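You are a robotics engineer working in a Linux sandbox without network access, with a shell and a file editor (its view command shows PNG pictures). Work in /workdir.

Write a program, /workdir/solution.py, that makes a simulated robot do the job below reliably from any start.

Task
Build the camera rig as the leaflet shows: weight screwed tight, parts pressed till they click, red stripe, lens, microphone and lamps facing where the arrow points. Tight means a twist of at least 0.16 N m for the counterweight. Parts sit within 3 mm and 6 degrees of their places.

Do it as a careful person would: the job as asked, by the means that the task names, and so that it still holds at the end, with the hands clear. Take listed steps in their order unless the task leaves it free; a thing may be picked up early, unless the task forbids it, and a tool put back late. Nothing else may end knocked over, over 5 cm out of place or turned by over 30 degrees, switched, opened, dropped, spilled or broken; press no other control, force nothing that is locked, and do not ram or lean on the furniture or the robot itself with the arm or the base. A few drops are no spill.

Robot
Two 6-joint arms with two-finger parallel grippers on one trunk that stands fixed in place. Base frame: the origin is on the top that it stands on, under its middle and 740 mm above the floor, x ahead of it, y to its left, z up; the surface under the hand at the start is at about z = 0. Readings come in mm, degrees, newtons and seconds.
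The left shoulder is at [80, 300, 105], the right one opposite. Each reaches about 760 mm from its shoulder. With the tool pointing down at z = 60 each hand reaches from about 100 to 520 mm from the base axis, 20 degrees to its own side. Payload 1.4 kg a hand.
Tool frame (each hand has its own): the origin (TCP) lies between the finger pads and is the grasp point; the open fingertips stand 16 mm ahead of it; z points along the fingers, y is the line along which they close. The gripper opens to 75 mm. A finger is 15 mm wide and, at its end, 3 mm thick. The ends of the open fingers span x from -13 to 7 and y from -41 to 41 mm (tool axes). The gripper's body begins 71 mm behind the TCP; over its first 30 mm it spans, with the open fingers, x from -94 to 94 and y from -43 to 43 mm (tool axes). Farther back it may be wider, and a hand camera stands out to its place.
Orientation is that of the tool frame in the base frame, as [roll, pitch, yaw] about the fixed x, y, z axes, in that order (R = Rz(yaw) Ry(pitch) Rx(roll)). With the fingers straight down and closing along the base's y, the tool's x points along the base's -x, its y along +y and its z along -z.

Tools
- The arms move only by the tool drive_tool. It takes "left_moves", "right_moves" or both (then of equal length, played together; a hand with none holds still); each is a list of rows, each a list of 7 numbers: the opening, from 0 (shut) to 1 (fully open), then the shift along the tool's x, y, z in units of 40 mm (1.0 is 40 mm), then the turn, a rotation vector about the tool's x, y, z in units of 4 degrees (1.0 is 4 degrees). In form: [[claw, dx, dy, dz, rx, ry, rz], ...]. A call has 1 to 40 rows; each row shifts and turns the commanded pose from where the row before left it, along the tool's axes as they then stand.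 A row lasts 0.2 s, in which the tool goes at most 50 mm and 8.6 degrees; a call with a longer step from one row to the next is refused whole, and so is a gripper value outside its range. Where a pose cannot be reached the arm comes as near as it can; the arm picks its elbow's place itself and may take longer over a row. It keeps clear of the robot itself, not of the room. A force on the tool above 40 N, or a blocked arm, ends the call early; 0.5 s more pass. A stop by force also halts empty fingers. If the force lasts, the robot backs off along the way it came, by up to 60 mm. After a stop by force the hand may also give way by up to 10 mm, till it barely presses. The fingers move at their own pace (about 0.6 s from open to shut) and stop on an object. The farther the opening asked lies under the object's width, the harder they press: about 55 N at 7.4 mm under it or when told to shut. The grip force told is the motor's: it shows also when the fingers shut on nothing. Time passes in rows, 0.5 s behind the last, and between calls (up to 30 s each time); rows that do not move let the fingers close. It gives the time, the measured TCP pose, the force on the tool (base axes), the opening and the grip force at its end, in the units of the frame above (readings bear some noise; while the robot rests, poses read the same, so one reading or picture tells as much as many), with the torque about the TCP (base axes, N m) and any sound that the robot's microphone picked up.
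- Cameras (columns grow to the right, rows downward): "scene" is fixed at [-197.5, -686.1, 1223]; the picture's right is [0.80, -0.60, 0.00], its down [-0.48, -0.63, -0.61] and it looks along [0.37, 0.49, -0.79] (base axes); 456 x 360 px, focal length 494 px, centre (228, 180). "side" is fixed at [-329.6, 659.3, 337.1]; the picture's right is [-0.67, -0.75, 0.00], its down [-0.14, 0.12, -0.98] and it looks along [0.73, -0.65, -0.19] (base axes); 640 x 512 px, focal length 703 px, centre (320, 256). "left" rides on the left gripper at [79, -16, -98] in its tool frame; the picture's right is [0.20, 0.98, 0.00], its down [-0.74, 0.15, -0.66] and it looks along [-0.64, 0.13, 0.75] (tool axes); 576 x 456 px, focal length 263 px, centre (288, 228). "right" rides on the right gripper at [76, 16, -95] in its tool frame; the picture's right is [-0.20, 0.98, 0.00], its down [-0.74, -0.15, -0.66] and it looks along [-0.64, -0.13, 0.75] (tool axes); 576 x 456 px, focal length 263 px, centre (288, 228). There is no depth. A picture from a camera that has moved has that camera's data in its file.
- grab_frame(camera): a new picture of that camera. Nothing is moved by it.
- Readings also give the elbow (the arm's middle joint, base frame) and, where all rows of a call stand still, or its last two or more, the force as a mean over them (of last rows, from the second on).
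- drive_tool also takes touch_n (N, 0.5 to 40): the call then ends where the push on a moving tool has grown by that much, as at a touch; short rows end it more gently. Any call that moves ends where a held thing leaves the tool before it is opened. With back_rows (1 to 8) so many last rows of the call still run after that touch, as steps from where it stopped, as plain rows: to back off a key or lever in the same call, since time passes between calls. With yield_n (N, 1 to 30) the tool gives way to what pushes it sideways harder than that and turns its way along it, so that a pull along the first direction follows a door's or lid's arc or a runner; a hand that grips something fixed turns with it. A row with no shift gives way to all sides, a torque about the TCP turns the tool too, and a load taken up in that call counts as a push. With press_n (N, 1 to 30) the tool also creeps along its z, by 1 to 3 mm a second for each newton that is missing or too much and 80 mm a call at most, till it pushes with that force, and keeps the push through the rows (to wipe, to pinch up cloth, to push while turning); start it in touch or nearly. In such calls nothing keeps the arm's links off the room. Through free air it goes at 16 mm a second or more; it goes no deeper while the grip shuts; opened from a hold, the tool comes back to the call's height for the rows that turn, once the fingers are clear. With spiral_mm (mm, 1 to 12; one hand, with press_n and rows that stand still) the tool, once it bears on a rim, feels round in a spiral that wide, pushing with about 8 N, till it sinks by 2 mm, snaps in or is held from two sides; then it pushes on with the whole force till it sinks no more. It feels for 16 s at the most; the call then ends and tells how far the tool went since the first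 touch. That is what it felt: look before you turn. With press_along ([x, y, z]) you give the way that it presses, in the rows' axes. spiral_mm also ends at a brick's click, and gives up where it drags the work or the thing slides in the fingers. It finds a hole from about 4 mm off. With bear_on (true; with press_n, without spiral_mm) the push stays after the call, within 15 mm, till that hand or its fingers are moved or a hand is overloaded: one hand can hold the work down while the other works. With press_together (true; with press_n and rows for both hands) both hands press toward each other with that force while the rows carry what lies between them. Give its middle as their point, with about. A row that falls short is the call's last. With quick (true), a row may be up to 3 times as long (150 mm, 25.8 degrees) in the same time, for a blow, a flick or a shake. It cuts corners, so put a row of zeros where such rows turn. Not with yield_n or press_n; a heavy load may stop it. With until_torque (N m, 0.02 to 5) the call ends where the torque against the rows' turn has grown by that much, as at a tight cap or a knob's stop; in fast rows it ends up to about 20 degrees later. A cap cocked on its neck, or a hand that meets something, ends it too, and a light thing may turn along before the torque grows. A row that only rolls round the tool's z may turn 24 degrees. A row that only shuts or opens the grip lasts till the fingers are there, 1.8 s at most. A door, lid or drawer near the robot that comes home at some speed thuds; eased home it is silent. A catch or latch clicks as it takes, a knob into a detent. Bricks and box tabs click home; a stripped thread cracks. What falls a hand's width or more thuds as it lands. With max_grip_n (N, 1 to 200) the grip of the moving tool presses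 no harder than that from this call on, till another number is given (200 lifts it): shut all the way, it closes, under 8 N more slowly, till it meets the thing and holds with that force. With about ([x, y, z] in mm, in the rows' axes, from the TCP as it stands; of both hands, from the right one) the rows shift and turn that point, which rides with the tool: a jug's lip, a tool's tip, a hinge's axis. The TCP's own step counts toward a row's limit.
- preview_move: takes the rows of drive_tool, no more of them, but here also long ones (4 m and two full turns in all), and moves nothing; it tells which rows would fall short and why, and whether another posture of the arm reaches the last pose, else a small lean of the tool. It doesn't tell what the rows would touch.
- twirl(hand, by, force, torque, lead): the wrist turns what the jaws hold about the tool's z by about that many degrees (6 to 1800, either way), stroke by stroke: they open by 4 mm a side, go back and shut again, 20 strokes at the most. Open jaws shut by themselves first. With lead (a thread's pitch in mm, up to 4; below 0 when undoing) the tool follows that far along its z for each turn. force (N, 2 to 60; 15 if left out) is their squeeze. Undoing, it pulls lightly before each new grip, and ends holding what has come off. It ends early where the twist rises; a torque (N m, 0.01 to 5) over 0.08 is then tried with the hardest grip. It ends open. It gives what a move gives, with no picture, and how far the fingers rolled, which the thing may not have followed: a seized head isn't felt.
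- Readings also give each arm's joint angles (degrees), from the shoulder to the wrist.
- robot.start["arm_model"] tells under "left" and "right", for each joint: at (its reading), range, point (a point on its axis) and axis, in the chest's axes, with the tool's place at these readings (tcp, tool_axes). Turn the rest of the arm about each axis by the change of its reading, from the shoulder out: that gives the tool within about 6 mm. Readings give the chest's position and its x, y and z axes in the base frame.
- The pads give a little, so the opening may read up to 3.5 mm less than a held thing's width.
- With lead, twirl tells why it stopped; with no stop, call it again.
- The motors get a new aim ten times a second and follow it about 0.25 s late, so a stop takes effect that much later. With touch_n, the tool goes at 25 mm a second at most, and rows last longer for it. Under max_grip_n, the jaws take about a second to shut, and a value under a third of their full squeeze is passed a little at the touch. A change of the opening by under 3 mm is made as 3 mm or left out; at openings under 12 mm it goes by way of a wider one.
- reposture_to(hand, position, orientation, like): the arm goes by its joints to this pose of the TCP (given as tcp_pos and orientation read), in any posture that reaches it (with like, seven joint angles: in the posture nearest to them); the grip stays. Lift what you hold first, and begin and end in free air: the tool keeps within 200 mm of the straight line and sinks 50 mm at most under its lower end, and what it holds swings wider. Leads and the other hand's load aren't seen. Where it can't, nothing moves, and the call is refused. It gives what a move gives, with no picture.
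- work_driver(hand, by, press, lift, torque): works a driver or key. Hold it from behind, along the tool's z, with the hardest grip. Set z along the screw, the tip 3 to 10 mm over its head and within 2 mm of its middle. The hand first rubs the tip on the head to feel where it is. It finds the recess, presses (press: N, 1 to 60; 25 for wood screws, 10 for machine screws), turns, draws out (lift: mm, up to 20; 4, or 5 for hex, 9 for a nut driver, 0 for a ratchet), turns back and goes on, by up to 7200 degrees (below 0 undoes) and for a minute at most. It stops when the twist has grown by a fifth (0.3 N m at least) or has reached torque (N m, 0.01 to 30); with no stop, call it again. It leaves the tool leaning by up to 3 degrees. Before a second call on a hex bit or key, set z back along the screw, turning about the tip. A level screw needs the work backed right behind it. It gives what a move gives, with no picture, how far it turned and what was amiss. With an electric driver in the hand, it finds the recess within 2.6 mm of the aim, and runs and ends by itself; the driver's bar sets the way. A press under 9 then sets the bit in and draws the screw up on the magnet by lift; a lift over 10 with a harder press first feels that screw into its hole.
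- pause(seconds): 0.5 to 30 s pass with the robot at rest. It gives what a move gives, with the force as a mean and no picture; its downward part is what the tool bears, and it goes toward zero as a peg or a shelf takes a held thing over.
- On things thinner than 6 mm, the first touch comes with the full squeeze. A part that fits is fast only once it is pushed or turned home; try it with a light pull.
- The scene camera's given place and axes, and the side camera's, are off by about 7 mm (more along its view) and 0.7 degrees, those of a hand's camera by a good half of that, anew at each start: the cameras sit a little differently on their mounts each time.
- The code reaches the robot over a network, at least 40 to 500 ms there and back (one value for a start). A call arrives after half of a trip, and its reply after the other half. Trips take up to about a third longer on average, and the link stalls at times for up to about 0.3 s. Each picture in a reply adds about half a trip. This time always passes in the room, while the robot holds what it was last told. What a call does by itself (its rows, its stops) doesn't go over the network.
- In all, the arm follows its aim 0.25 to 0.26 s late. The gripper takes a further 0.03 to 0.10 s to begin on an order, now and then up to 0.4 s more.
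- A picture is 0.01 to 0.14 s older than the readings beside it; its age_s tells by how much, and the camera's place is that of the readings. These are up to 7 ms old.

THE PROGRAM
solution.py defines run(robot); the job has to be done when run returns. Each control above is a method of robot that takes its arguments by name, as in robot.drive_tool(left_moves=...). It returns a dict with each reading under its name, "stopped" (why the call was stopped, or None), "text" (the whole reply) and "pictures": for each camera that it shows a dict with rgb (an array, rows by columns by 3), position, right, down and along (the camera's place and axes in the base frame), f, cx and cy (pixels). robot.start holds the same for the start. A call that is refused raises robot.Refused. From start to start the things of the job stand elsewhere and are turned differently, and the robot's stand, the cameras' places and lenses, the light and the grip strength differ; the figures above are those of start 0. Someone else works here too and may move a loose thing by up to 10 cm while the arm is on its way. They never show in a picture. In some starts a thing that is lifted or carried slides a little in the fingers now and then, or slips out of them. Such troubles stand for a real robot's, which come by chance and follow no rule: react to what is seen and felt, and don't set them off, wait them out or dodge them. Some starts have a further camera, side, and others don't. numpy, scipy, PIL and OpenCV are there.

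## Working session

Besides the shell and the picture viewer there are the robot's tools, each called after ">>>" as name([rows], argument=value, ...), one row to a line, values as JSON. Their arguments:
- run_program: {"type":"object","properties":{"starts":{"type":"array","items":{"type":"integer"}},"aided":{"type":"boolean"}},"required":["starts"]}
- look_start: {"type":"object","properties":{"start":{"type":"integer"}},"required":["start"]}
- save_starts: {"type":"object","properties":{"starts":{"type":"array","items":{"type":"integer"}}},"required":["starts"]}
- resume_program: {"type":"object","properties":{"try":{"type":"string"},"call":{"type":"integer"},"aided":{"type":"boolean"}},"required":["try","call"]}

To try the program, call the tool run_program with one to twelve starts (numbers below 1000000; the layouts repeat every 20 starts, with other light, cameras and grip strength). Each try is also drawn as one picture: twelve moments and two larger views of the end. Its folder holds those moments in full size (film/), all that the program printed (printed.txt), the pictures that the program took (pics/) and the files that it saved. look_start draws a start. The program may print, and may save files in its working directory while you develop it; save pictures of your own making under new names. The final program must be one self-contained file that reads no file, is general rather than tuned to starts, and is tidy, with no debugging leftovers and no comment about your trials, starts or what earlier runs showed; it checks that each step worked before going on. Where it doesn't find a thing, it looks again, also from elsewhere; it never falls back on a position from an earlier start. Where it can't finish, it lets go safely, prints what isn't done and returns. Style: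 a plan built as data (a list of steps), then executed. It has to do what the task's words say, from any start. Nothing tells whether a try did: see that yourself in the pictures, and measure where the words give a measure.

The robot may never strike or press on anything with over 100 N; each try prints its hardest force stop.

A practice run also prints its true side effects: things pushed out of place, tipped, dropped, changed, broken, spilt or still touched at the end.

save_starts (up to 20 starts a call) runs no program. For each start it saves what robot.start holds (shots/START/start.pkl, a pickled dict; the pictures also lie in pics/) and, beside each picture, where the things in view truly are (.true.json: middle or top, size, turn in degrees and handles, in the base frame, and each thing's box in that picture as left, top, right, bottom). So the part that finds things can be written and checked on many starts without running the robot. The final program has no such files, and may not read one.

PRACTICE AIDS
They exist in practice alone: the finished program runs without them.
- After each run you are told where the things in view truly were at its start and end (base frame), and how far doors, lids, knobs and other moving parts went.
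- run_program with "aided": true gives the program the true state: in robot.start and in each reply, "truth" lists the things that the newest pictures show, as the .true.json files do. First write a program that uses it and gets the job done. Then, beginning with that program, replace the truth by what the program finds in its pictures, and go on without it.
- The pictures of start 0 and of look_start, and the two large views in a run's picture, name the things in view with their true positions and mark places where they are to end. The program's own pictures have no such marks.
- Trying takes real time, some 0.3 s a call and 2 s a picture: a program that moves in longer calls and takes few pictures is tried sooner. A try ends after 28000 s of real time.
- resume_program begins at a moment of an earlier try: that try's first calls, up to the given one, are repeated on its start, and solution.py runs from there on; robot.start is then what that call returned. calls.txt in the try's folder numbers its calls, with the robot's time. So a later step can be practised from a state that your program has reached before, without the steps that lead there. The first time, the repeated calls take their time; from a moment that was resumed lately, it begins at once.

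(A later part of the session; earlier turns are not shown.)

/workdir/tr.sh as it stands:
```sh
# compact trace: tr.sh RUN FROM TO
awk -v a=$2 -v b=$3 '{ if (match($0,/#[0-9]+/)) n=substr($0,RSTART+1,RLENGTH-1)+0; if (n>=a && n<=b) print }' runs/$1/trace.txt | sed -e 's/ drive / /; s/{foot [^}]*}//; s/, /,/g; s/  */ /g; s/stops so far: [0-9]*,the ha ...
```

```bash
cd /workdir && grep -h "LEG take lamp" runs/0{19,20,21}*/trace.txt | awk '{print $6}' | sort | uniq -c; bash tr.sh 021_start158 207 247 215 | grep -v " look "
```

```text
     36 0
      6 1
     10 2
     43 3
 CHECK foot moved [-0.2,0.1,-0.0,0.0,-0.0,-0.0] est [320.7,-176.6,27.2,-0.1,0.0,-90.2] true [325.0,-167.0,28.0] y -90.0 t 0
 CHECK camera moved [0.4,-0.1,0.1,0.0,0.0,-0.0] est [286.8,-171.6,216.6,1.5,1.3,-89.8] true [290.0,-163.0,215.0] y -90.0 t 2
 #209 l 7 [307.1,-139.4,209.3] F [3.6,-3.7,-0.6] o 39.6 {came 290 -168 188 y-90 t1} 
 CHECK camera moved [0.2,-0.1,0.0,-0.1,0.1,-0.1] est [286.7,-177.4,189.8,0.8,0.7,-90.3] true [290.0,-168.0,188.0] y -90.0 t 1
 #212 l 1 [306.4,-138.2,209.2] F [3.8,-4.7,0.1] o 39.6 {came 289 -167 189 y-90 t1} 
 #213 l 6 [305.9,-138.8,202.2] F [4.2,-5.6,1.0] o 39.6 {came 290 -167 182 y-90 t1} 
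 ENTERED [0.7,-0.6,3.0,0.1,-0.2,-0.0] of 8.4
 CHECK camera moved [0.1,0.0,0.1,0.1,-0.0,-0.0] est [286.1,-176.8,183.0,1.0,-0.3,-90.3] true [290.0,-167.0,182.0] y -90.0 t 1
 #216 l 1 [307.0,-141.7,205.9] F [-0.54,1.26,-1.33] o 63.6 {came 291 -168 181 y-89 t0} 
 #217 l 3 [307.8,-129.2,220.5] F [4.3,-5.1,2.1] o 63.6 {came 291 -168 181 y-89 t0} 
 #218 l 4 [305.3,-98.7,240.4] F [-4.2,3.7,-3.9] o 63.6 {came 291 -168 181 y-89 t0} 
 CHECK foot moved [0.1,0.4,-0.0,-0.0,0.0,-0.0] est [321.1,-176.7,27.2,-0.1,0.0,-90.3] true [325.0,-167.0,28.0] y -90.0 t 0
 LEG press_on_top camera #220
 #221 l 28 [237.3,506.5,241.2] F [3.4,1.6,3.7] o 63.6 {came 291 -168 181 y-89 t0} 
 #222 r 37 [302.6,-159.4,276.0] F [1.4,1.2,3.1] o 0.0 {came 291 -168 181 y-89 t0} 
 CHECK foot moved [0.2,-0.1,-0.0,-0.0,-0.0,-0.0] est [321.0,-176.9,27.2,-0.1,0.0,-90.3] true [325.0,-167.0,28.0] y -90.0 t 0
 #224 r 6 [301.6,-160.0,253.6] F [0.8,1.0,2.6] o 0.0 {came 291 -168 181 y-89 t0} 
 #225 r 2 [300.7,-159.9,250.9] F [1.1,1.5,1.9] o 0.0 {came 291 -168 181 y-89 t0} 
 #226 r 2 [302.0,-159.6,249.4] F [-0.1,0.7,3.6] o 0.0 {came 291 -168 181 y-89 t0} 
 #227 r 2 [302.8,-159.9,248.7] F [-2.9,0.5,7.1] o 0.0 {came 291 -167 182 y-89 t0} 
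 #228 r 2 [302.7,-159.7,248.2] F [-3.2,0.1,8.0] o 0.0 {came 292 -167 182 y-89 t0} 
 #229 r 2 [302.1,-158.5,247.9] F [-2.6,-2.5,4.3] o 0.0 {came 292 -167 181 y-89 t0} 
 #230 r 2 [302.3,-158.9,247.5] F [-4.2,-0.9,5.8] o 0.0 {came 291 -167 181 y-89 t0} 
 #231 r 2 [302.1,-159.1,247.1] F [-2.9,-0.1,9.9] o 0.0 {came 291 -167 181 y-89 t0} 
 #232 r 2 [302.3,-158.3,246.0] F [-1.6,-0.4,10.2] o 0.0 {came 291 -167 181 y-89 t0} 
 #233 r 2 [302.5,-158.0,244.4] F [-4.2,-0.7,8.6] o 0.0 {came 291 -167 181 y-89 t0} 
 #234 r 2 [302.7,-157.8,243.9] F [-1.7,-0.8,13.3] o 0.0 {came 292 -167 182 y-89 t1} 
 #235 r 2 [302.2,-157.7,243.1] F [-4.6,-1.6,11.4] o 0.0 {came 292 -167 182 y-89 t1} 
 #236 r 2 [302.6,-157.9,242.6] F [-5.0,-1.0,13.7] o 0.0 {came 292 -167 182 y-89 t2} 
 #237 r 2 [303.3,-157.8,242.0] F [-7.4,-1.6,14.4] o 0.0 {came 293 -167 182 y-89 t2} 
 #238 r 2 [303.5,-157.3,241.7] F [-4.2,-2.9,15.7] o 0.0 {came 293 -167 182 y-89 t3} 
 #239 r 2 [303.2,-157.5,240.7] F [-2.1,-1.7,16.9] o 0.0 {came 293 -167 182 y-89 t3} 
 #240 r 2 [302.7,-156.8,239.1] F [-3.3,-2.6,20.7] o 0.0 {came 293 -167 182 y-89 t4} 
 #241 r 2 [303.7,-157.3,238.7] F [-5.6,-3.5,19.7] o 0.0 {came 294 -167 183 y-89 t4} 
 #242 r 2 [303.7,-156.7,238.6] F [-4.5,-2.6,24.2] o 0.0 {came 294 -167 183 y-89 t5} 
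 #243 r 2 [304.2,-156.8,238.3] F [-5.8,-2.8,23.6] o 0.0 {came 294 -167 183 y-89 t5} 
 #244 r 2 [304.4,-157.0,237.9] F [-8.5,-4.8,22.8] o 0.0 {came 294 -167 183 y-89 t5} 
 #245 r 2 [303.4,-155.5,237.8] F [-4.3,-4.7,28.5] o 0.0 {came 294 -167 183 y-89 t5} 
 #246 r 4 [306.6,-158.7,248.9] F [-2.2,0.4,4.2] o 0.0 {came 292 -167 181 y-89 t0} 
 #247 r 3 [298.9,-160.3,267.4] F [-0.7,-1.7,-4.0] o 0.0 {came 291 -167 181 y-89 t0} 
SETBACK #247 Setback('the camera did not click')
RECOVER #247 ['camera']
```

```bash
cd /workdir; ls; wc -l src/*.py; cat src/e_arm.py src/i_motion.py
```

```text
ba.py
both.sh
build.sh
build0.sh
cal.py
crop.py
devlib.py
dims.py
e1.py
e2.py
e3.py
e4.py
e5.py
e6.py
e7.py
e8.py
ed.py
fake.py
kin.py
lib0.py
lib1.py
load.py
mont.py
o1.txt
o1_prev.txt
o2.txt
o3.txt
pics
rec.py
rp.py
runs
sets.sh
shots
solution.py
src
src_v1
src_v2
src_v3
src_v4
src_v5
src_v6
src_v7
start0
t1.py
t10.py
t11.py
t12.py
t13.py
t14.py
t15.py
t16.py
t17.py
t18.py
t19.py
t2.py
t20.py
t21.py
t22.py
t23.py
t24.py
t25.py
t26.py
t27.py
t28.py
t29.py
t3.py
t30.py
t31.py
t32.py
t33.py
t34.py
t35.py
t36.py
t37.py
t38.py
t39.py
t4.py
t40.py
t41.py
t42.py
t43.py
t44.py
t45.py
t46.py
t47.py
t48.py
t49.py
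t5.py
t50.py
t51.py
t52.py
t53.py
t54.py
t56.py
t57.py
t58.py
t59.py
t6.py
t60.py
t61.py
t62.py
t63.py
t64.py
t65.py
t66.py
t67.py
t68.py
t69.py
t7.py
t70.py
t71.py
t72.py
t73.py
t74.py
t75.py
t76.py
t77.py
t78.py
t79.py
t8.py
t80.py
t81.py
t82.py
t83.py
t84.py
t85.py
t9.py
tr.sh
truthworld.py
v
vtools.py
x1.py
x2.py
x3.py
x4.py
x5.py
x6.py
x7.py
x8.py
   133 src/a_geometry.py
   171 src/b_shapes.py
   149 src/c_parts.py
   198 src/d_vision.py
   224 src/e_arm.py
   226 src/f_world.py
   321 src/g_search.py
   210 src/h_planning.py
   148 src/i_motion.py
   207 src/j_eyes.py
   211 src/k_legs.py
   523 src/l_job.py
  2721 total


# ---------------------------------------------------------------- the arms

JOINT_PLACES = np.array([(0, 0, 0), (20, 0, 0), (0, 0, 264.1), (0, 0, 252.2), (0, 0, 74.0), (0, 0, 0)])
JOINT_AXES = (2, 1, 1, 1, 0, 2)
JOINT_RANGES = np.array([(-110, 110), (-60, 116), (18, 159), (-72, 100), (-80, 80), (-116, 116)], float)
JOINT_STIFFNESS = np.array([300, 380, 330, 29, 20, 12], float)
WRIST_TO_TCP = np.array([44.0, 0, 166.3])
LINK_MASSES = ((1, 1.4, (0, 0, 132)), (2, 1.0, (0, 0, 126)), (3, 0.45, (-40, 0, 74)),
               (4, 0.4, (0, 0, 35)), (5, 0.7, (9, 0, 86)))
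FULL_OPENING = 75.0
# A finger's cross-sections: z, lowest x, highest x, thickness.
FINGER = np.array([(15.5, -4, 7.5, 3), (0, -16, 9, 6), (-20, -33, 10, 12), (-38, -47, 11, 17), (-62, -64, 11, 23)])


def link_frames(q):
    """The frames of the six links and of the tool at joint angles q, from the shoulder's base."""
    angles = np.radians(q)
    frames = np.empty(angles.shape[:-1] + (7, 4, 4))
    T = np.eye(4)
    for j, axis in enumerate(JOINT_AXES):
        step = np.tile(pose(JOINT_PLACES[j]), angles.shape[:-1] + (1, 1))
        a, b = (axis + 1) % 3, (axis + 2) % 3
        step[..., a, a] = step[..., b, b] = np.cos(angles[..., j])
        step[..., b, a] = np.sin(angles[..., j])
        step[..., a, b] = -step[..., b, a]
        frames[..., j, :, :] = T = T @ step
    frames[..., 6, :, :] = T @ pose(WRIST_TO_TCP)
    return frames


def solve_joints(T):
    """Joint angles for tool poses T. Out of reach, the elbow comes out straight."""
    shoulder, upper, fore, link = np.linalg.norm(JOINT_PLACES[1:5], axis=1)
    wrist = T[..., :3, 3] - T[..., :3, :3] @ WRIST_TO_TCP
    heading = np.arctan2(wrist[..., 1], wrist[..., 0])
    outward = np.stack([np.cos(heading), np.sin(heading), 0 * heading], -1)
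    x, z = T[..., :3, 0], T[..., :3, 2]
    pitch = np.arctan2((z * outward).sum(-1), z[..., 2]) % (2 * np.pi)
    side = np.arcsin(np.clip((z * cross(outward, EZ)).sum(-1), -1, 1))
    hinge = np.cos(pitch)[..., None] * outward - np.sin(pitch)[..., None] * EZ
    roll = np.arctan2((x * cross(z, hinge)).sum(-1), (x * hinge).sum(-1))
    r = (wrist * outward).sum(-1) - shoulder - link * np.sin(pitch)
    h = wrist[..., 2] - link * np.cos(pitch)
    elbow = np.arccos(np.clip((r * r + h * h - upper ** 2 - fore ** 2) / (2 * upper * fore), -1, 1))
    lean = np.arctan2(r, h) - np.arctan2(fore * np.sin(elbow), upper + fore * np.cos(elbow))
    return np.degrees(np.stack([heading, lean, elbow, pitch - lean - elbow, side, roll], -1))


def outreach(q):
    """How far the wrist stands out from the shoulder's upright axis, close to which the heading is ill defined."""
    return JOINT_PLACES[1, 0] + np.sin(np.radians(np.cumsum(q[..., 1:4], -1))) @ JOINT_PLACES[2:5, 2]


def gravity_torques(frames):
    torques = np.zeros(frames.shape[:-3] + (6,))
    for link, mass, place in LINK_MASSES:
        middle = frames[..., link, :3, :] @ np.r_[place, 1]
        for j in range(link + 1):
            moment = cross(middle - frames[..., j, :3, 3], -9.81e-3 * mass * EZ)
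            torques[..., j] += (moment * frames[..., j, :3, JOINT_AXES[j]]).sum(-1)
    return torques


def finger_outlines(opening):
    """Corners of convex pieces that cover the fingers and their slide, in the tool's frame."""
    pieces = [box((-92, 8), max(opening + 46, 70), (-72, -61), 'hand').corners,
              box((-92, 10), 90, (-110, -72), 'hand').corners]
    for side in (-1, 1):
        rings = [[(x, side * (opening / 2 + y), z) for x in (x0, x1) for y in (0, thick)]
                 for z, x0, x1, thick in FINGER]
        pieces += [np.array(a + b) for a, b in zip(rings, rings[1:])]
    return pieces


def ball_row(start, end, radius, count):
    return np.c_[np.linspace(start, end, count), np.full(count, radius)]


def finger_balls(opening):
    """Balls (x, y, z, radius) that fill both fingers."""
    rows = []
    for z in (14, 9, 3, -4, -12, -21, -32, -44, -56):
        x0, x1, thick = [np.interp(-z, -FINGER[:, 0], column) for column in FINGER.T[1:]]
        radius = thick / 2
        for side in (-1, 1):
            y = side * (opening / 2 + radius)
            rows.append(ball_row((x0 + radius / 2, y, z), (x1 - radius / 2, y, z), radius,
                                 int((x1 - x0) / (radius + 6)) + 2))
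    return np.concatenate(rows)


WRIST_BALLS = ball_row((-44, 0, -105), (-44, 0, -180), 35, 4)


def hand_balls(opening, cameras=np.array([(80, -16, -97), (80, 16, -97)])):
    """Balls that fill the gripper with its fingers and its camera, which is on one side or the other."""
    edge = max(32, opening / 2 + 10)
    return np.concatenate(
        [finger_balls(opening), WRIST_BALLS, [(-80, 0, -95, 22)], np.c_[cameras + (9, 0, -9), np.full(len(cameras), 24)]]
        + [ball_row((-10, 0, -125), camera + (5, 0, -10), 11, 6) for camera in cameras]
        + [ball_row((-82, y, -70), (0, y, -70), 16, 5) for y in np.linspace(-edge, edge, 5)])


LINK_BALLS = ((1, ball_row((0, 0, 140), (0, 0, 264), 46, 4)), (2, ball_row((-45, 0, 10), (0, 0, 252), 40, 7)),
              (3, ball_row((-15, 0, 0), (-58, 0, 74), 42, 3)))


def tool_reading(reply, hand):
    R = Rotation.from_euler('xyz', reply[f'{hand}_orientation'], degrees=True).as_matrix()
    return pose(reply[f'{hand}_tcp_pos'], R)


class Arm:
    """One arm: its readings, and the estimate of how its true pose differs from them."""

    # The unknowns: joint offsets, sag and play under gravity, and small steps of
    # the base, of the camera's mount and of the tool (whatever else is left).
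    OFFSET, SAG, PLAY, BASE, MOUNT, REST = (slice(6 * i, 6 * i + 6) for i in range(6))
    REST_SPREAD = spread(0.8, 0.2)
    SPREAD = np.r_[(1.5, 1.5, 1.5, 3.5, 3, 3), (0, 0.12, 0.12, 0.4, 0.4, 0.4), (0, 0.2, 0.2, 0.25, 0.25, 0.25),
                   spread(15, 0.5), spread(4, 0.5), REST_SPREAD]

    def __init__(self, name, start):
        self.name = name
        self.side = 1 if name == 'left' else -1
        joints = np.array(start['arm_model'][name]['point']) + start['chest position']
        self.given_base = pose((*joints[0, :2], joints[1, 2]))
        self.errors = np.zeros(len(self.SPREAD))
        self.slots = self.grip = None
        self.reading = tool_reading(start, name)
        self.claw = self.opening = min(start[f'{name}_opening'], FULL_OPENING)
        self.given_mount = inv(self.reading) @ View(start['pictures'][name]).T

    def correct(self, step):
        self.errors += step

    @property
    def base(self):
        return nudged(self.given_base, self.errors[self.BASE])

    @property
    def mount(self):
        return nudged(self.given_mount, self.errors[self.MOUNT])

    def deflection(self, q):
        torques = gravity_torques(link_frames(q))
        return (self.errors[self.OFFSET] + self.errors[self.SAG] * torques
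                + self.errors[self.PLAY] * np.tanh(torques / 0.08))

    def joints(self, reading=None):
        """The true joint angles at a reading of the tool's pose."""
        q = solve_joints(inv(self.given_base) @ (self.reading if reading is None else reading))
        return q + self.deflection(q)

    def place(self, reading=None):
        """The tool's true pose."""
        return nudged(self.tool_at(self.joints(reading)), self.errors[self.REST])

    def tool_at(self, q):
        return self.base @ link_frames(q)[..., 6, :, :]

    def solve(self, T):
        return solve_joints(inv(self.base) @ T)

    def eased(self, T):
        """The tool poses T, leant outwards about the TCP as far as the wrist needs to reach them."""
        T = T.copy()
        for _ in range(3):
            q = self.solve(T)
            excess = np.clip(q[..., 3] - min(self.errors[self.OFFSET][3], 0) - JOINT_RANGES[3, 1] + 4, 0, 15)
            heading = np.radians(q[..., 0])
            axis = np.stack([np.sin(heading), -np.cos(heading), 0 * heading], -1)
            lean = Rotation.from_rotvec((0.7 * np.radians(excess)[..., None] * axis).reshape(-1, 3))
            T[..., :3, :3] = lean.as_matrix().reshape(T[..., :3, :3].shape) @ T[..., :3, :3]
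        return T

    def readings_at(self, true, margin=-np.inf):
        """What the tool's pose reads at true joint angles, which are kept within a margin of their limits."""
        q = true
        for _ in range(3):
            q = true - self.deflection(q)
        return self.given_base @ link_frames(np.clip(q, *(JOINT_RANGES + (margin, -margin)).T))[..., 6, :, :]

    def readings_for(self, T):
        """What the tool's pose reads when it truly is at T."""
        return self.readings_at(self.solve(T @ inv(nudged(np.eye(4), self.errors[self.REST]))))

    def margin(self, q):
        """Degrees to the nearest joint limit, both as read and as it truly is."""
        offset = self.errors[self.OFFSET]
        low, high = JOINT_RANGES[:, 0] + np.maximum(offset, 0), JOINT_RANGES[:, 1] + np.minimum(offset, 0)
        return np.minimum(np.minimum(q - low, high - q).min(-1), (outreach(q) - 60) / 4)

    def jacobian(self, size):
        """The tool's step for a step of each unknown."""
        frames = link_frames(self.joints())
        back = inv(frames[6])
        turns = np.radians([adjoint(back @ frames[j])[:, 3 + axis] for j, axis in enumerate(JOINT_AXES)]).T
        torques = gravity_torques(frames)
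        J = np.zeros((6, size))
        J[:, self.slots] = np.hstack([turns, turns * torques, turns * np.tanh(torques / 0.08),
                                      adjoint(back), np.zeros((6, 6)), np.eye(6)])
        return J

    def lead(self, force, point):
        """The pose to aim at, so that the soft joints put a force (N) on a point that does not give way."""
        q = solve_joints(inv(self.given_base) @ self.reading)
        frames = self.base @ link_frames(self.joints())
        torques = [cross(point - frames[j, :3, 3], force) @ frames[j, :3, axis] / 1000 for j, axis in enumerate(JOINT_AXES)]
        return self.given_base @ link_frames(q + np.degrees(torques / JOINT_STIFFNESS))[6]

    def link_balls(self, q):
        """Balls that fill the links at joint angles q, in the base frame."""
        frames = self.base @ link_frames(q)
        return np.concatenate([carried(frames[..., link, :, :], balls) for link, balls in LINK_BALLS], -2)

    def hand_balls(self, opening):
        return hand_balls(opening, self.mount[None, :3, 3])

    def balls(self):
        """Balls that fill the whole arm as it stands."""
        return np.concatenate([self.link_balls(self.joints()), carried(self.place(), self.hand_balls(self.opening))])


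# ---------------------------------------------------------------- moving the hands


class Hands:
    """Moves the tools to true poses, always from where they were last read."""

    def __init__(self, robot, world):
        self.robot, self.world = robot, world

    def rows(self, arm, steps, **options):
        """Plays steps of the tool (mm and radians, in its own axes), in as many calls as it takes."""
        rows = [[float(v) for v in (arm.claw / FULL_OPENING, *(step[:3] / 40), *(np.degrees(step[3:]) / 4))]
                for step in steps]
        for k in range(0, len(rows), 40):
            reply = self.robot.drive_tool(**{f'{arm.name}_moves': rows[k:k + 40]}, **options)
            self.world.read(reply)
            self.notice_mishaps(reply)
            if reply['stopped'] or 'out of reach' in reply['text']:
                break
        return reply

    def notice_mishaps(self, reply):
        for body in self.world.known():
            if body.held and body.parent.claw == 0 and body.parent.opening < min(0.4 * body.parent.grip.width, 3):
                self.world.doubt(body)
                body.T = body.parent = None
                raise Setback(f'the {body.name} slipped out of the fingers')
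        if 'pop' in str(reply.get('heard', '')):
            raise Setback('a part was heard coming off')

    def steer(self, arm, readings, **options):
        aims = [arm.reading]
        for aim in readings:
            start, count = aims[-1], int(1 + max(np.divide(gap(aims[-1], aim), (45, 8.2))))
            aims += [between(start, aim, (k + 1) / count) for k in range(count)]
        return self.rows(arm, list(map(difference, aims, aims[1:])), **options)

    def drive(self, arm, poses, **options):
        return self.steer(arm, arm.readings_for(np.array(poses)), **options)

    def line(self, arm, goal, mm=12.0):
        """Goes straight to a pose. If the other arm is in the way with nothing in its hand, that is parked."""
        start = arm.place()
        distance, angle = gap(start, goal)
        count = int(min(40, 1 + max(distance / mm, angle / 4)))
        reply = self.drive(arm, [between(start, goal, (k + 1) / count) for k in range(count)])
        other = self.world.other(arm)
        if 'other arm' in reply['text'] and not self.world.held_by(other) and not parked(other):
            self.park(other)
            self.line(arm, goal, mm)

    def shift(self, arm, by, mm=4.0):
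        self.line(arm, shifted(arm.place(), by), mm)

    def settle(self, arm, goal, mm=0.8, tries=5, point=(0, 0, 0)):
        """Creeps up on a pose until a point on the tool reads right; in height it may be three times as far off.

        False if the hand comes to bear on something; it then eases off."""
        trailing = 0.0
        for attempt in range(tries):
            off = apply(goal, point) - apply(arm.place(), point)
            if norm(off * (1, 1, 0.33)) < mm and gap(arm.place(), goal)[1] < 1 + mm / 2:
                break
            aim = between(arm.place(), goal, 0.6 if attempt and norm(off) < 3 else 1)
            self.line(arm, aim, 4)
            trailing += (arm.place() - aim)[2, 3]
            if trailing > 6 and arm.bearing > 12:
                self.shift(arm, trailing * EZ)
                return False
        return True

    def grip(self, arm, opening, **options):
        arm.claw = opening
        return self.rows(arm, [np.zeros(6)], **options)

    def push(self, arm, point, newtons, mm, enough=lambda: False):
        """Takes a point on the tool straight down, by mm at most, until it bears with a force or enough(); eases off.

        The force is told from how far the soft joints trail their aim. What they give aside is made up for."""
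        start = arm.place()
        down = difference(*arm.readings_for(np.array([start, shifted(start, -EZ)])))
        give = difference(arm.reading, arm.lead(-EZ, point))

        def sinking(T):
            return (point - apply(T @ inv(start), point))[2]

        softness, sent, drift = sinking(nudged(start, give)), np.zeros(6), np.zeros(6)
        aimed = sunk = load = 0.0
        while load < newtons and sunk < mm and not enough():
            aimed += 3
            aim = aimed * down + max(load - 2, 0) * (give - softness * down) + drift
            if self.rows(arm, [(aim - sent) / 2] * 2)['stopped']:
                return
            sent, sunk = aim, sinking(arm.place())
            load = (aimed - sunk) / softness
            drift += 0.6 * difference(arm.place(), shifted(start, -sunk * EZ))
            drift /= max(1, norm(drift / spread(5, 3)))
        if load > 3:
            self.rows(arm, [((sunk - 0.15 * load) * down - sent) / 4] * 4)

    def feel_round(self, arm):
        """Lets the held thing feel for its hole from the rim."""
        along = [float(v) for v in arm.place()[:3, :3].T @ -EZ]
        if not self.rows(arm, np.zeros((6, 6)), press_n=8, press_along=along, spiral_mm=7)['stopped']:
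            self.shift(arm, 3 * EZ)

    def burden(self, arm, swing=0.0):
        """Balls that fill the hand and what it holds, which may swing this far, in the tool's frame."""
        held, balls = self.world.held_by(arm), arm.hand_balls(max(arm.opening, arm.claw))
        return np.r_[balls, carried(held.T, held.part.balls) + (0, 0, 0, swing)] if held else balls

    def follow(self, arm, corners):
        """Goes through joint angles, slowing at each corner."""
        path = []
        for a, b in zip(corners, corners[1:]):
            steps = joint_steps(arm, a, b, 28, 7)
            path += [(2 * a + steps[0]) / 3, *steps[:-1], (2 * b + np.r_[[a], steps][-2]) / 3, b]
        if self.steer(arm, arm.readings_at(np.array(path), 2))['stopped']:
            self.grip(arm, arm.claw)
            raise Setback(f'the {arm.name} arm was stopped on its way')

    def travel(self, arm, goal):
        """Takes the arm to joint angles by a clear way."""
        self.world.goals[arm] = arm.tool_at(goal)
        for _ in range(3):
            self.follow(arm, Room(self.world, arm).route(goal, self.burden(arm)))
            distance, angle = gap(arm.place(), arm.tool_at(goal))
            if distance < 15 and angle < 4:
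                return
        raise Miss(f'the {arm.name} arm did not get where it was sent')

    def rise(self, arm):
        """Takes a low hand straight up, if there is room for that."""
        tool = arm.place()
        if tool[2, 3] < 150:
            q = arm.solve(arm.eased(np.array([shifted(tool, z * EZ) for z in np.linspace(0, 160 - tool[2, 3], 8)])))
            gaps = Room(self.world, arm).arm_gaps(q, self.burden(arm))
            if arm.margin(q[1:]).min() > 0 and (gaps > np.minimum(gaps[0] - 1, 5)).all():
                self.steer(arm, arm.readings_at(q[1:], 1))

    def park(self, arm):
        if not parked(arm):
            self.travel(arm, mirrored(arm, PARKED))

    def make_way(self, arm):
        self.park(self.world.other(arm))
```

```bash
cd /workdir; cat src/l_job.py
```

```text
# ---------------------------------------------------------------- handling parts

SLOT_DEPTH, CHANNEL_DEPTH = 12.0, 44.0
# How far a part goes over its peg before it has to be pressed.
EASY_WAY = 5.5


class Handling:
    """Takes, carries, hands over and puts down bodies."""

    def __init__(self, robot):
        self.world, self.parts = World(robot), make_parts()
        self.hands = Hands(robot, self.world)
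        self.eyes = Eyes(self.world, self.hands, self.parts)
        self.foot, self.board, self.stand = [self.new_body(kind) for kind in ('foot', 'board', 'stand')]

    def new_body(self, kind):
        return self.world.new_body(kind, self.parts[kind])

    def sunk(self, body):
        """How deep a loose filter stands in its stand or, higher up, in a lamp."""
        if body.name != 'filter' or body.held or body.place()[2, 2] < 0.9:
            return 0.0
        return SLOT_DEPTH if body.place()[2, 3] < 100 else CHANNEL_DEPTH

    def mover(self, body):
        return Mover(self.world, body, self.sunk(body))

    def way_out(self, body, leg, tool):
        """How wide the fingers can open at a pose of the tool, and two poses on their way out from there."""
        room, narrow = Room(self.world, leg.arm, [body], alone=True), leg.arm.hand_balls(leg.grip.opening(0))
        stages, clear = room.ways_out(tool[None], narrow, leg.rises and (tool @ inv(leg.hold))[2, 2] > 0.96)
        return leg.grip.opening(min(clear[0] + 2, room.arm_clearance(leg.arm.solve(tool[None]), narrow)[0])), stages[:, 0]

    def back_off(self, body, leg):
        """Opens the fingers and takes the hand away from the body."""
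        opening, stages = self.way_out(body, leg, leg.arm.place())
        self.hands.grip(leg.arm, opening)
        self.hands.line(leg.arm, stages[0], 7)
        self.hands.line(leg.arm, stages[1])

    def reach(self, body, leg):
        """Brings the open hand round the body, looking on the way. False if the body has moved too far for that."""
        arm, hands, planned = leg.arm, self.hands, body.place()
        arm.claw, stages = self.way_out(body, leg, planned @ leg.take)
        near, far = inv(planned) @ stages
        hands.travel(arm, arm.solve(planned @ far))
        self.eyes.check([arm], [body])
        if body.part.stray(planned, body.place()) > 8:
            return False
        spare = (arm.claw - leg.grip.width) / 2
        hands.settle(arm, body.place() @ far, max(spare / 4, 0.8), 3)
        hands.line(arm, body.place() @ near, 2 + spare)
        hands.settle(arm, body.place() @ near, max(spare / 4, 1), 2)
        hands.settle(arm, body.place() @ leg.take, 1.2, 3)
        if leg.grip.dip:
            hands.line(arm, shifted(body.place() @ leg.take, -leg.grip.dip * EZ), 2)
        return True

    def pinch(self, body, leg):
        """Shuts the fingers on the body, which then lies square between them."""
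        arm, arm.grip = leg.arm, leg.grip
        self.hands.grip(arm, 0, max_grip_n=200)
        if not max(leg.grip.width - 5, 1) < arm.opening < leg.grip.width + 3:
            missed = Setback(f'the fingers shut to {arm.opening:.1f} mm on the {body.name}')
            self.world.doubt(body)
            self.back_off(body, leg)
            raise missed
        T, point, axis = inv(arm.place()) @ body.place(), leg.hold[:3, 3], leg.hold[:3, 1]
        T = turned(T, turn_between(T[:3, :3] @ axis, EY), apply(T, point))
        self.world.put(body, shifted(T, -apply(T, point)[1] * EY), IN_HAND, arm)

    def lift(self, body, depth):
        """Draws a held body straight up out of that depth, and clear."""
        arm, start = body.parent, body.parent.place()
        if depth:
            self.hands.shift(arm, (depth + 2) * EZ)
        self.hands.line(arm, arm.eased(shifted(start, (depth + LIFT) * EZ)), 8)
        self.eyes.check([arm], [body])

    def take(self, body, leg):
        depth = self.sunk(body)
        self.hands.make_way(leg.arm)
        if self.reach(body, leg):
            self.pinch(body, leg)
            self.lift(body, depth)

    def hand_over(self, body, leg):
        giver = leg.arm
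        self.hands.make_way(giver)
        self.hands.travel(giver, giver.solve(leg.place @ leg.hold))
        self.eyes.check(self.eyes.join(giver, apply(body.place(), body.part.skin.points[::3]), [giver.place()]), [body])
        if leg.suits(body) and self.reach(body, leg.next):
            self.pinch(body, leg.next)
            self.hands.grip(giver, leg.grip.opening(6))
            self.hands.line(giver, giver.place() @ pose(-BACK_OFF * EZ))
            self.hands.park(giver)
            self.eyes.check([leg.next.arm], [body])

    def hover(self, body, base, T, height):
        """The tool's pose that has the held body at a height over the pose T on a base."""
        return shifted(base.place() @ T, height * EZ) @ inv(body.T)

    def height(self, body, base, T):
        return (inv(base.place() @ T) @ body.place())[2, 3]

    def line_up(self, body, leg, base, T, depth):
        """Carries the held body to just over a place on a base and lines it up by the sight of both hands.

        Returns the arms that watch, or nothing if the body has slid too far in the fingers on the way."""
        arm, hands, root = leg.arm, self.hands, self.stand if base is self.stand else self.foot
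        hands.make_way(arm)
        hands.travel(arm, arm.solve(arm.eased(self.hover(body, base, T, depth + LIFT))))
        points = body.part.skin.points[::3]
        points = apply(base.place() @ T, points[points[:, 2] < 45] * (0.5, 1, 1) + (0, 0, depth))
        tool = self.hover(body, base, T, 0)
        arms = self.eyes.join(arm, points, [tool, self.way_out(body, leg, tool)[1][1]])
        self.eyes.check(arms, [root, body])
        for _ in range(3):
            if not leg.suits(body) or gap(tool, self.hover(body, base, T, 0))[0] > 12:
                break
            hands.settle(arm, self.hover(body, base, T, depth + 4), 1.5, 3, body.T[:3, 3])
            self.eyes.check(arms, [body])
            if gap(arm.place(), self.hover(body, base, T, depth + 4))[0] < 3:
                return arms
        return None

    def over_rim(self, body, base, T, depth):
        return self.world.clicked() or self.height(body, base, T) < depth - 0.65 * EASY_WAY

    def enter(self, body, base, T, depth, arms):
        """Gets a lined up body over the rim of its peg or slot: straight down, or else by feeling round."""
        arm, hands, world = body.parent, self.hands, self.world
        hands.settle(arm, self.hover(body, base, T, depth + 2), 0.7, 6, body.T[:3, 3])
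        hands.shift(arm, (depth - 7 - self.height(body, base, T)) * EZ, 1.5)
        if not self.over_rim(body, base, T, depth):
            hands.shift(arm, 2 * EZ)
            hands.feel_round(arm)
            world.loosen(body, IN_HAND)
            self.eyes.check(arms, [body])
        level = pose(body.place()[:3, 3], (base.place() @ T)[:3, :3])
        if gap(body.place(), level)[1] > 2 and self.over_rim(body, base, T, depth) and not world.clicked():
            hands.line(arm, level @ inv(body.T))

    def slide_in(self, body, base, T, depth, arms):
        """Lets a lined up filter down into a slot, to its bottom."""
        self.enter(body, base, T, depth, arms)
        if self.over_rim(body, base, T, depth):
            self.hands.push(body.parent, body.place()[:3, 3], 10, self.height(body, base, T) + 5)
        if self.height(body, base, T) > 4:
            self.withdraw(body, base, T, depth, 'did not go into its slot')

    def press_on_top(self, body):
        """Presses on a body's crown with shut fingers, until it clicks."""
        hands = self.hands
        arm, tool, tip = fingertip_pose(self.world, body)
        hands.make_way(arm)
        arm.claw, tool = 0, inv(body.place()) @ tool
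        hands.travel(arm, arm.solve(shifted(body.place() @ tool, LIFT * EZ)))
        self.eyes.check([arm], [self.foot])
        hands.settle(arm, shifted(body.place() @ tool, 5 * EZ), 1, 4, tip)
        hands.push(arm, apply(arm.place(), tip), 34, 22, self.world.clicked)
        hands.line(arm, shifted(body.place() @ tool, LIFT * EZ))

    def withdraw(self, body, base, T, depth, why):
        self.lift(body, max(depth - self.height(body, base, T), 0))
        raise Miss(f'the {body.name} {why}')

    def let_go(self, body, leg, base, T):
        self.world.put(body, T, play(body) if base else FLAT, base)
        self.back_off(body, leg)

    def put_down(self, body, leg):
        arm, hands = leg.arm, self.hands
        if leg.depth:
            T = inv(self.stand.place()) @ leg.place
            arms = self.line_up(body, leg, self.stand, T, leg.depth)
            if not arms:
                return
            self.slide_in(body, self.stand, T, leg.depth, arms)
            self.let_go(body, leg, self.stand, T)
        else:
            hands.make_way(arm)
            hands.travel(arm, arm.solve(arm.eased(shifted(leg.place, LIFT * EZ) @ inv(body.T))))
            self.eyes.check([arm], [body])
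            if not leg.suits(body):
                return
            hands.settle(arm, shifted(leg.place, 5 * EZ) @ inv(body.T), 2, 2, body.T[:3, 3])
            hands.shift(arm, (leg.place[2, 3] - 2.5 - body.place()[2, 3]) * EZ, 2)
            self.let_go(body, leg, None, body.part.settled(leg.place))
        self.eyes.check([arm], [body])


# ---------------------------------------------------------------- the job


class Step:
    """One line of the plan. A part goes onto an earlier one, at a seat in that one's frame, this deep."""

    def __init__(self, action, name, kind=None, onto=None, seat=(0, 0, 0), depth=0.0):
        self.action, self.name, self.kind, self.onto = action, name, kind, onto
        self.seat, self.depth = pose(seat), depth


PLAN = [
    Step('find', 'parts'),
    Step('mount', 'counterweight', 'weight', 'foot', (0, 62, 23), 8.0),
    Step('tighten', 'counterweight', 'weight', 'foot', (0, 62, 17)),
    Step('press', 'column', 'column', 'foot', (0, -15, 17), 18.3),
    Step('press', 'cross rail', 'rail', 'column', (0, 0, 99.7), 10.0),
    Step('press', 'camera', 'camera', 'cross rail', (0, 0, 16.1), 8.4),
    Step('press', 'microphone', 'microphone', 'camera', (0, -0.4, 65.4), 8.1),
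    Step('press', 'first lamp', 'lamp', 'cross rail', (115, 0, 16.1), 11.7),
    Step('press', 'second lamp', 'lamp', 'cross rail', (-115, 0, 16.1), 11.7),
    Step('slide', 'first filter', 'filter', 'first lamp', (0, -6.7, 43.8), CHANNEL_DEPTH),
    Step('slide', 'second filter', 'filter', 'second lamp', (0, -6.7, 43.8), CHANNEL_DEPTH),
    Step('inspect', 'rig'),
]
TRIES = 8
CAUTIONS = (6, 1, -4)
THREAD_PITCH = 1.5
# Degrees: a step in turning the counterweight, and how far it runs before the end of its thread is near.
TURN_STEP, FREE_TURN = 5, 1320
# The twist (N m) that is read, with the wrist's friction in it, when the counterweight is well tight.
TIGHT = 0.36


class Job(Handling):
    """Carries out the plan. Each action is a method that takes its step, and raises a setback if it did not work."""

    def __init__(self, robot):
        super().__init__(robot)
        self.fitted, self.done, self.screwed = {'foot': self.foot}, [], 0

    def todo(self):
        return [step for step in PLAN if step not in self.done]

    def loose(self):
        return [body for body in self.world.bodies if len(body.part.grasps) and body not in self.fitted.values()]

    def site(self):
        """The box on the table that the rail will stand over."""
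        return self.foot.place() @ pose((0, -15, 0)), (-140, -15, 0), (140, 15, 100)

    def seat(self, step):
        return self.fitted[step.onto].place() @ step.seat

    def find(self, step):
        world, eyes = self.world, self.eyes
        for arm in world.arms if not eyes.rounds else ():
            self.hands.follow(arm, [arm.joints(), HOME, mirrored(arm, PARKED)])
        views = eyes.look_round()
        eyes.calibrate(views, self.foot, self.board)
        if not self.foot.found:
            raise Miss('the foot and its board were not found')
        for slot in SLOTS:
            world.put(self.new_body('filter'), pose(slot), spread((1.5, 1.5, 0.3), 1), self.stand)
        for kind in ('leaflet', 'laundry tub', 'towel tub', 'napkin tub'):
            eyes.find(self.new_body(kind), views)
        eyes.find(self.stand, views)
        for kind in ('column', 'rail', 'camera', 'lamp', 'lamp', 'microphone', 'weight'):
            eyes.find(self.new_body(kind), views)
        for body in self.loose():
            if not body.found and body.name != 'filter':
                eyes.find(body, views)
            if not body.found:
                world.doubt(body)

    def tidying(self, step):
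        """A body that is in the hand or on the site for no reason, with a leg that puts it aside; or None."""
        others = [body for body in self.loose() if body.found and body.name not in (step.kind, 'filter')]
        if step.kind == 'rail' and not any(map(self.world.held_by, self.world.arms)):
            T, low, high = self.site()
            points = [apply(inv(T) @ body.place(), body.part.balls[:, :3]) for body in others]
            others = [body for body, p in zip(others, points) if np.maximum(low - p, p - high)[:, :2].max(1).min() < 12]
        else:
            others = [body for body in others if body.held]
        for body in others:
            mover = self.mover(body)
            leg = mover.leg(mover.aside(self.site()))
            if np.isfinite(leg.cost):
                return body, leg
        return None

    def free_slots(self, body):
        """The empty slots of the stand, if the body is a filter."""
        places = [self.stand.place() @ pose(slot) for slot in SLOTS if self.stand.found]
        others = [other.place()[:3, 3] for other in self.loose() if other is not body and other.found]
        places = [T for T in places if all(norm(T[:3, 3] - p) > 10 for p in others)]
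        return Target(places, SLOT_DEPTH) if body.name == 'filter' else None

    def next_leg(self, step, depth):
        """The body to use for a step, and its next leg. It only goes close by the tubs if it has to."""
        bodies, seat = [body for body in self.loose() if body.name == step.kind], Target([self.seat(step)], depth)
        usable = [body for body in bodies if body.held] or [body for body in bodies if body.found]
        for self.world.caution in CAUTIONS if usable else ():
            legs = [self.mover(body).towards(seat, self.site(), self.free_slots(body)) for body in usable]
            if np.isfinite(cheapest(*legs).cost):
                return min(zip(usable, legs), key=lambda option: option[1].cost)
        for body in bodies:
            self.world.doubt(body)
        raise Setback(f'no way was found to bring the {step.name}' if usable else f'the {step.name} was not found')

    def fetch(self, step, rim=0.0):
        """Brings a step's part to just over its seat and the rim there. Returns it, its last leg and who watches."""
        for _ in range(16):
            body, leg = self.tidying(step) or self.next_leg(step, step.depth + rim + 2)
            self.world.rename(body, leg.like)
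            if body.parent is not leg.arm:
                self.take(body, leg)
                if body.held and gap(inv(body.T), leg.hold)[0] > 14:
                    self.put_away(body)
            if not leg.suits(body):
                continue
            if leg.next:
                self.hand_over(body, leg)
            elif not leg.last:
                self.put_down(body, leg)
            else:
                arms = self.line_up(body, leg, self.fitted[step.onto], step.seat, step.depth + rim)
                if arms:
                    self.world.heard = ''
                    return body, leg, arms
        raise Setback(f'the {step.name} could not be brought to its seat')

    def leave(self, step, body, leg, arms, height=0.0):
        """Lets go of a part at its seat or, if it has not clicked, at this height; and sees that it stays there."""
        world, base = self.world, self.fitted[step.onto]
        T, self.fitted[step.name] = shifted(step.seat, 0 if world.clicked() else height * EZ), body
        world.loosen(self.foot, FLAT / 2)
        self.let_go(body, leg, base, T)
        views = self.eyes.check(arms, [self.foot])
        if world.clicked():
            return
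        if height and (not self.eyes.follow(body, views, LEANING) or body.part.stray(body.T, T) > 9):
            self.lose(body, f'the {step.name} did not stay on its peg')
        if not height:
            self.verify(step.name, views)

    def verify(self, name, views):
        if not self.eyes.sits(self.fitted[name], views):
            self.world.doubt(self.fitted[name])
            raise Setback(f'the {name} was not seen at its seat')

    def lose(self, body, why):
        """Takes a part to be loose again, and not known to be where it was."""
        self.world.put(body, body.place(), LEANING)
        self.world.doubt(body)
        raise Setback(why)

    def mount(self, step):
        """Sets the counterweight onto its stud, down to where the thread begins."""
        if step.name not in self.fitted:
            body, leg, arms = self.fetch(step)
            self.enter(body, self.foot, step.seat, step.depth, arms)
            if not self.over_rim(body, self.foot, step.seat, step.depth):
                self.withdraw(body, self.foot, step.seat, step.depth, 'did not go over its stud')
            self.screwed = 0
            self.leave(step, body, leg, arms)

    def longest_stroke(self, body):
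        """The leg whose hand can turn the counterweight farthest, and its poses on the way in the weight's frame."""
        grasp, best = np.argmin(body.part.grasps[:, 2, 2] + 0.01 * body.part.costs), (None, [])
        turns = np.array([pose(R=rot(EZ, -yaw)) @ body.part.grasps[grasp] for yaw in range(0, 720, TURN_STEP)])
        for arm in self.world.arms:
            tools = arm.eased(body.place() @ turns)
            q = arm.solve(tools)
            room = Room(self.world, arm, [body], alone=True).arm_clearance(q, arm.hand_balls(60))
            runs, count = ndimage.label((arm.margin(q) > 3) & (tools[:, 2, 2] < -0.998) & (room > 2))
            best = max([best] + [(arm, turns[runs == k + 1]) for k in range(count)], key=lambda run: len(run[1]))
        arm, turns = best
        if len(turns) < 6:
            raise Setback('there is no room to turn the counterweight')
        return Leg(0, arm, body.part, grasp, np.eye(4), turns[0]), turns[:41]

    def stroke(self, arm, tools):
        """Turns the gripped counterweight through poses of the tool: briskly while it runs free, then step by step.

        Returns the last pose reached, and whether the twist has risen there and holds against a little more."""
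        def reached():
            return int(np.argmin([gap(arm.place(), T)[1] for T in tools]))

        def holds(goal):
            return self.hands.drive(arm, [goal])[f'{arm.name}_moment'][2] > TIGHT

        brisk = tools[1:1 + max(FREE_TURN - self.screwed, 0) // TURN_STEP]
        if len(brisk) and not self.hands.drive(arm, brisk, until_torque=TIGHT)['stopped'] and len(brisk) == len(tools) - 1:
            return reached(), False
        for goal in tools[reached() + 1:]:
            if holds(goal) and holds(turned(arm.place(), rot(EZ, -1), arm.place()[:3, 3])):
                return reached(), True
        return reached(), False

    def tighten(self, step):
        """Screws the counterweight down, stroke by stroke. If it resists early, it has to do so in three grips."""
        body, hands = self.fitted[step.name], self.hands
        leg, turns = self.longest_stroke(body)
        arm, resisted, limit = leg.arm, 0, self.screwed + 2 * FREE_TURN
        hands.make_way(arm)
        if not self.reach(body, leg):
            raise Setback('the counterweight has moved')
        while resisted < 3 and self.screwed < limit:
            hands.grip(arm, 0)
            if abs(arm.opening - leg.grip.width) > 3:
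                break
            reached, tight = self.stroke(arm, arm.eased(shifted(body.place(), -0.5 * EZ) @ turns))
            self.screwed += TURN_STEP * max(reached, 1)
            resisted = (resisted + (3 if self.screwed > FREE_TURN else 1)) * tight
            body.T[2, 3] = max(body.T[2, 3] - THREAD_PITCH * TURN_STEP * reached / 360, step.seat[2, 3])
            hands.grip(arm, 60)
            if resisted < 3:
                hands.drive(arm, arm.eased(body.place() @ turns[reached::-1]))
                hands.settle(arm, arm.eased(body.place() @ turns[0]), 1.5, 2)
        self.back_off(body, leg)
        self.world.loosen(self.foot, FLAT)
        self.eyes.check([arm], [self.foot])
        if resisted < 3:
            self.world.doubt(body)
            raise Setback('the counterweight did not get tight')
        self.world.put(body, step.seat, SEATED, self.foot)
        body.tight = True

    def press(self, step):
        """Sets a part onto its peg and presses it home: in the hand if that has it over the peg, or else on its top."""
        world, base = self.world, self.fitted[step.onto]
        if step.name not in self.fitted:
            body, leg, arms = self.fetch(step)
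            self.enter(body, base, step.seat, step.depth, arms)
            if self.over_rim(body, base, step.seat, step.depth) and norm(leg.grip.point[:2]) < 20:
                self.hands.push(leg.arm, self.seat(step)[:3, 3], 34, self.height(body, base, step.seat) + 10, world.clicked)
            if not world.clicked():
                self.eyes.check(arms, [body])
                if not self.over_rim(body, base, step.seat, step.depth) or body.part.stray(body.place(), self.seat(step)) > 22:
                    self.withdraw(body, base, step.seat, step.depth, 'did not go over its peg')
            self.leave(step, body, leg, arms, step.depth - EASY_WAY)
        body = self.fitted[step.name]
        if not world.clicked():
            self.press_on_top(body)
        if not world.clicked():
            self.lose(body, f'the {step.name} did not click')
        world.put(body, step.seat, play(body), base)

    def slide(self, step):
        if step.name not in self.fitted:
            body, leg, arms = self.fetch(step, 8)
            self.slide_in(body, self.fitted[step.onto], step.seat, step.depth, arms)
            self.leave(step, body, leg, arms)

    def inspect(self, step):
        """Looks the rig over from both sides, and takes the hands clear."""
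        world, views = self.world, []
        points = np.array([body.middle() for body in self.fitted.values()])
        for arm in world.arms:
            self.hands.make_way(arm)
            if self.eyes.go_to(arm, self.eyes.viewpoints(arm, points, EX, Room(world, arm))[:9:3]):
                views.append(self.eyes.view(arm))
            self.hands.park(arm)
        for name, body in self.fitted.items():
            if not body.tight:
                self.verify(name, views)

    def recover(self):
        """Finds everything afresh, and takes up again the steps of parts that have come off."""
        steps = [step for step in self.todo() if step.onto in self.fitted]
        for arm in self.world.arms:
            self.hands.rise(arm)
        self.eyes.look_again(lambda body: self.seat(steps[0]) if steps and steps[0].kind == body.name and self.foot.found else None)
        for name, body in list(self.fitted.items()):
            if body.parent is None and body is not self.foot:
                del self.fitted[name]
                self.done = [step for step in self.done if step.name != name]
        if not self.foot.found:
            raise Setback('the foot was not found')

    def put_away(self, body, anyhow=False):
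        """Puts a held body down on a free place. A filter goes into its stand or, unless anyhow, stays in the hand."""
        mover, slots = self.mover(body), self.free_slots(body)
        leg = mover.leg(slots) if slots and not anyhow else mover.away(self.site(), slots)
        if np.isfinite(leg.cost):
            self.world.rename(body, leg.like)
            self.put_down(body, leg)

    def retire(self):
        """Puts down whatever is held and takes the hands clear."""
        for arm in self.world.arms:
            for _ in range(3):
                try:
                    if self.world.held_by(arm):
                        self.put_away(self.world.held_by(arm), True)
                    self.hands.rise(arm)
                    self.hands.park(arm)
                except (Setback, self.world.robot.Refused) as setback:
                    print(f'While leaving off: {setback}.')

    def work(self):
        """Goes through the plan. After every other miss the part in hand is put down, and everything is found afresh."""
        setbacks, unsure, afresh = self.world.setbacks, False, False
        while self.todo() and setbacks.count(self.todo()[0]) < TRIES:
            try:
                for body in [body for body in self.loose() if body.held and afresh]:
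                    self.put_away(body)
                if unsure or self.world.doubted:
                    self.recover()
                step, unsure, afresh = self.todo()[0], False, False
                getattr(self, step.action)(step)
                self.done.append(step)
                self.world.mishaps.clear()
            except (Setback, self.world.robot.Refused) as setback:
                print(f'Setback: {setback}.')
                setbacks.append(self.todo()[0])
                self.world.mishaps += self.world.goals.items()
                afresh = isinstance(setback, Miss) and not afresh and setbacks.count(setbacks[-1]) % 2 == 0
                unsure = bool(self.done) and (afresh or not isinstance(setback, Miss))
            self.world.goals.clear()
        self.retire()
        for step in self.todo():
            print(f'Not done: {step.action} the {step.name}.')


def run(robot):
    Job(robot).work()
```

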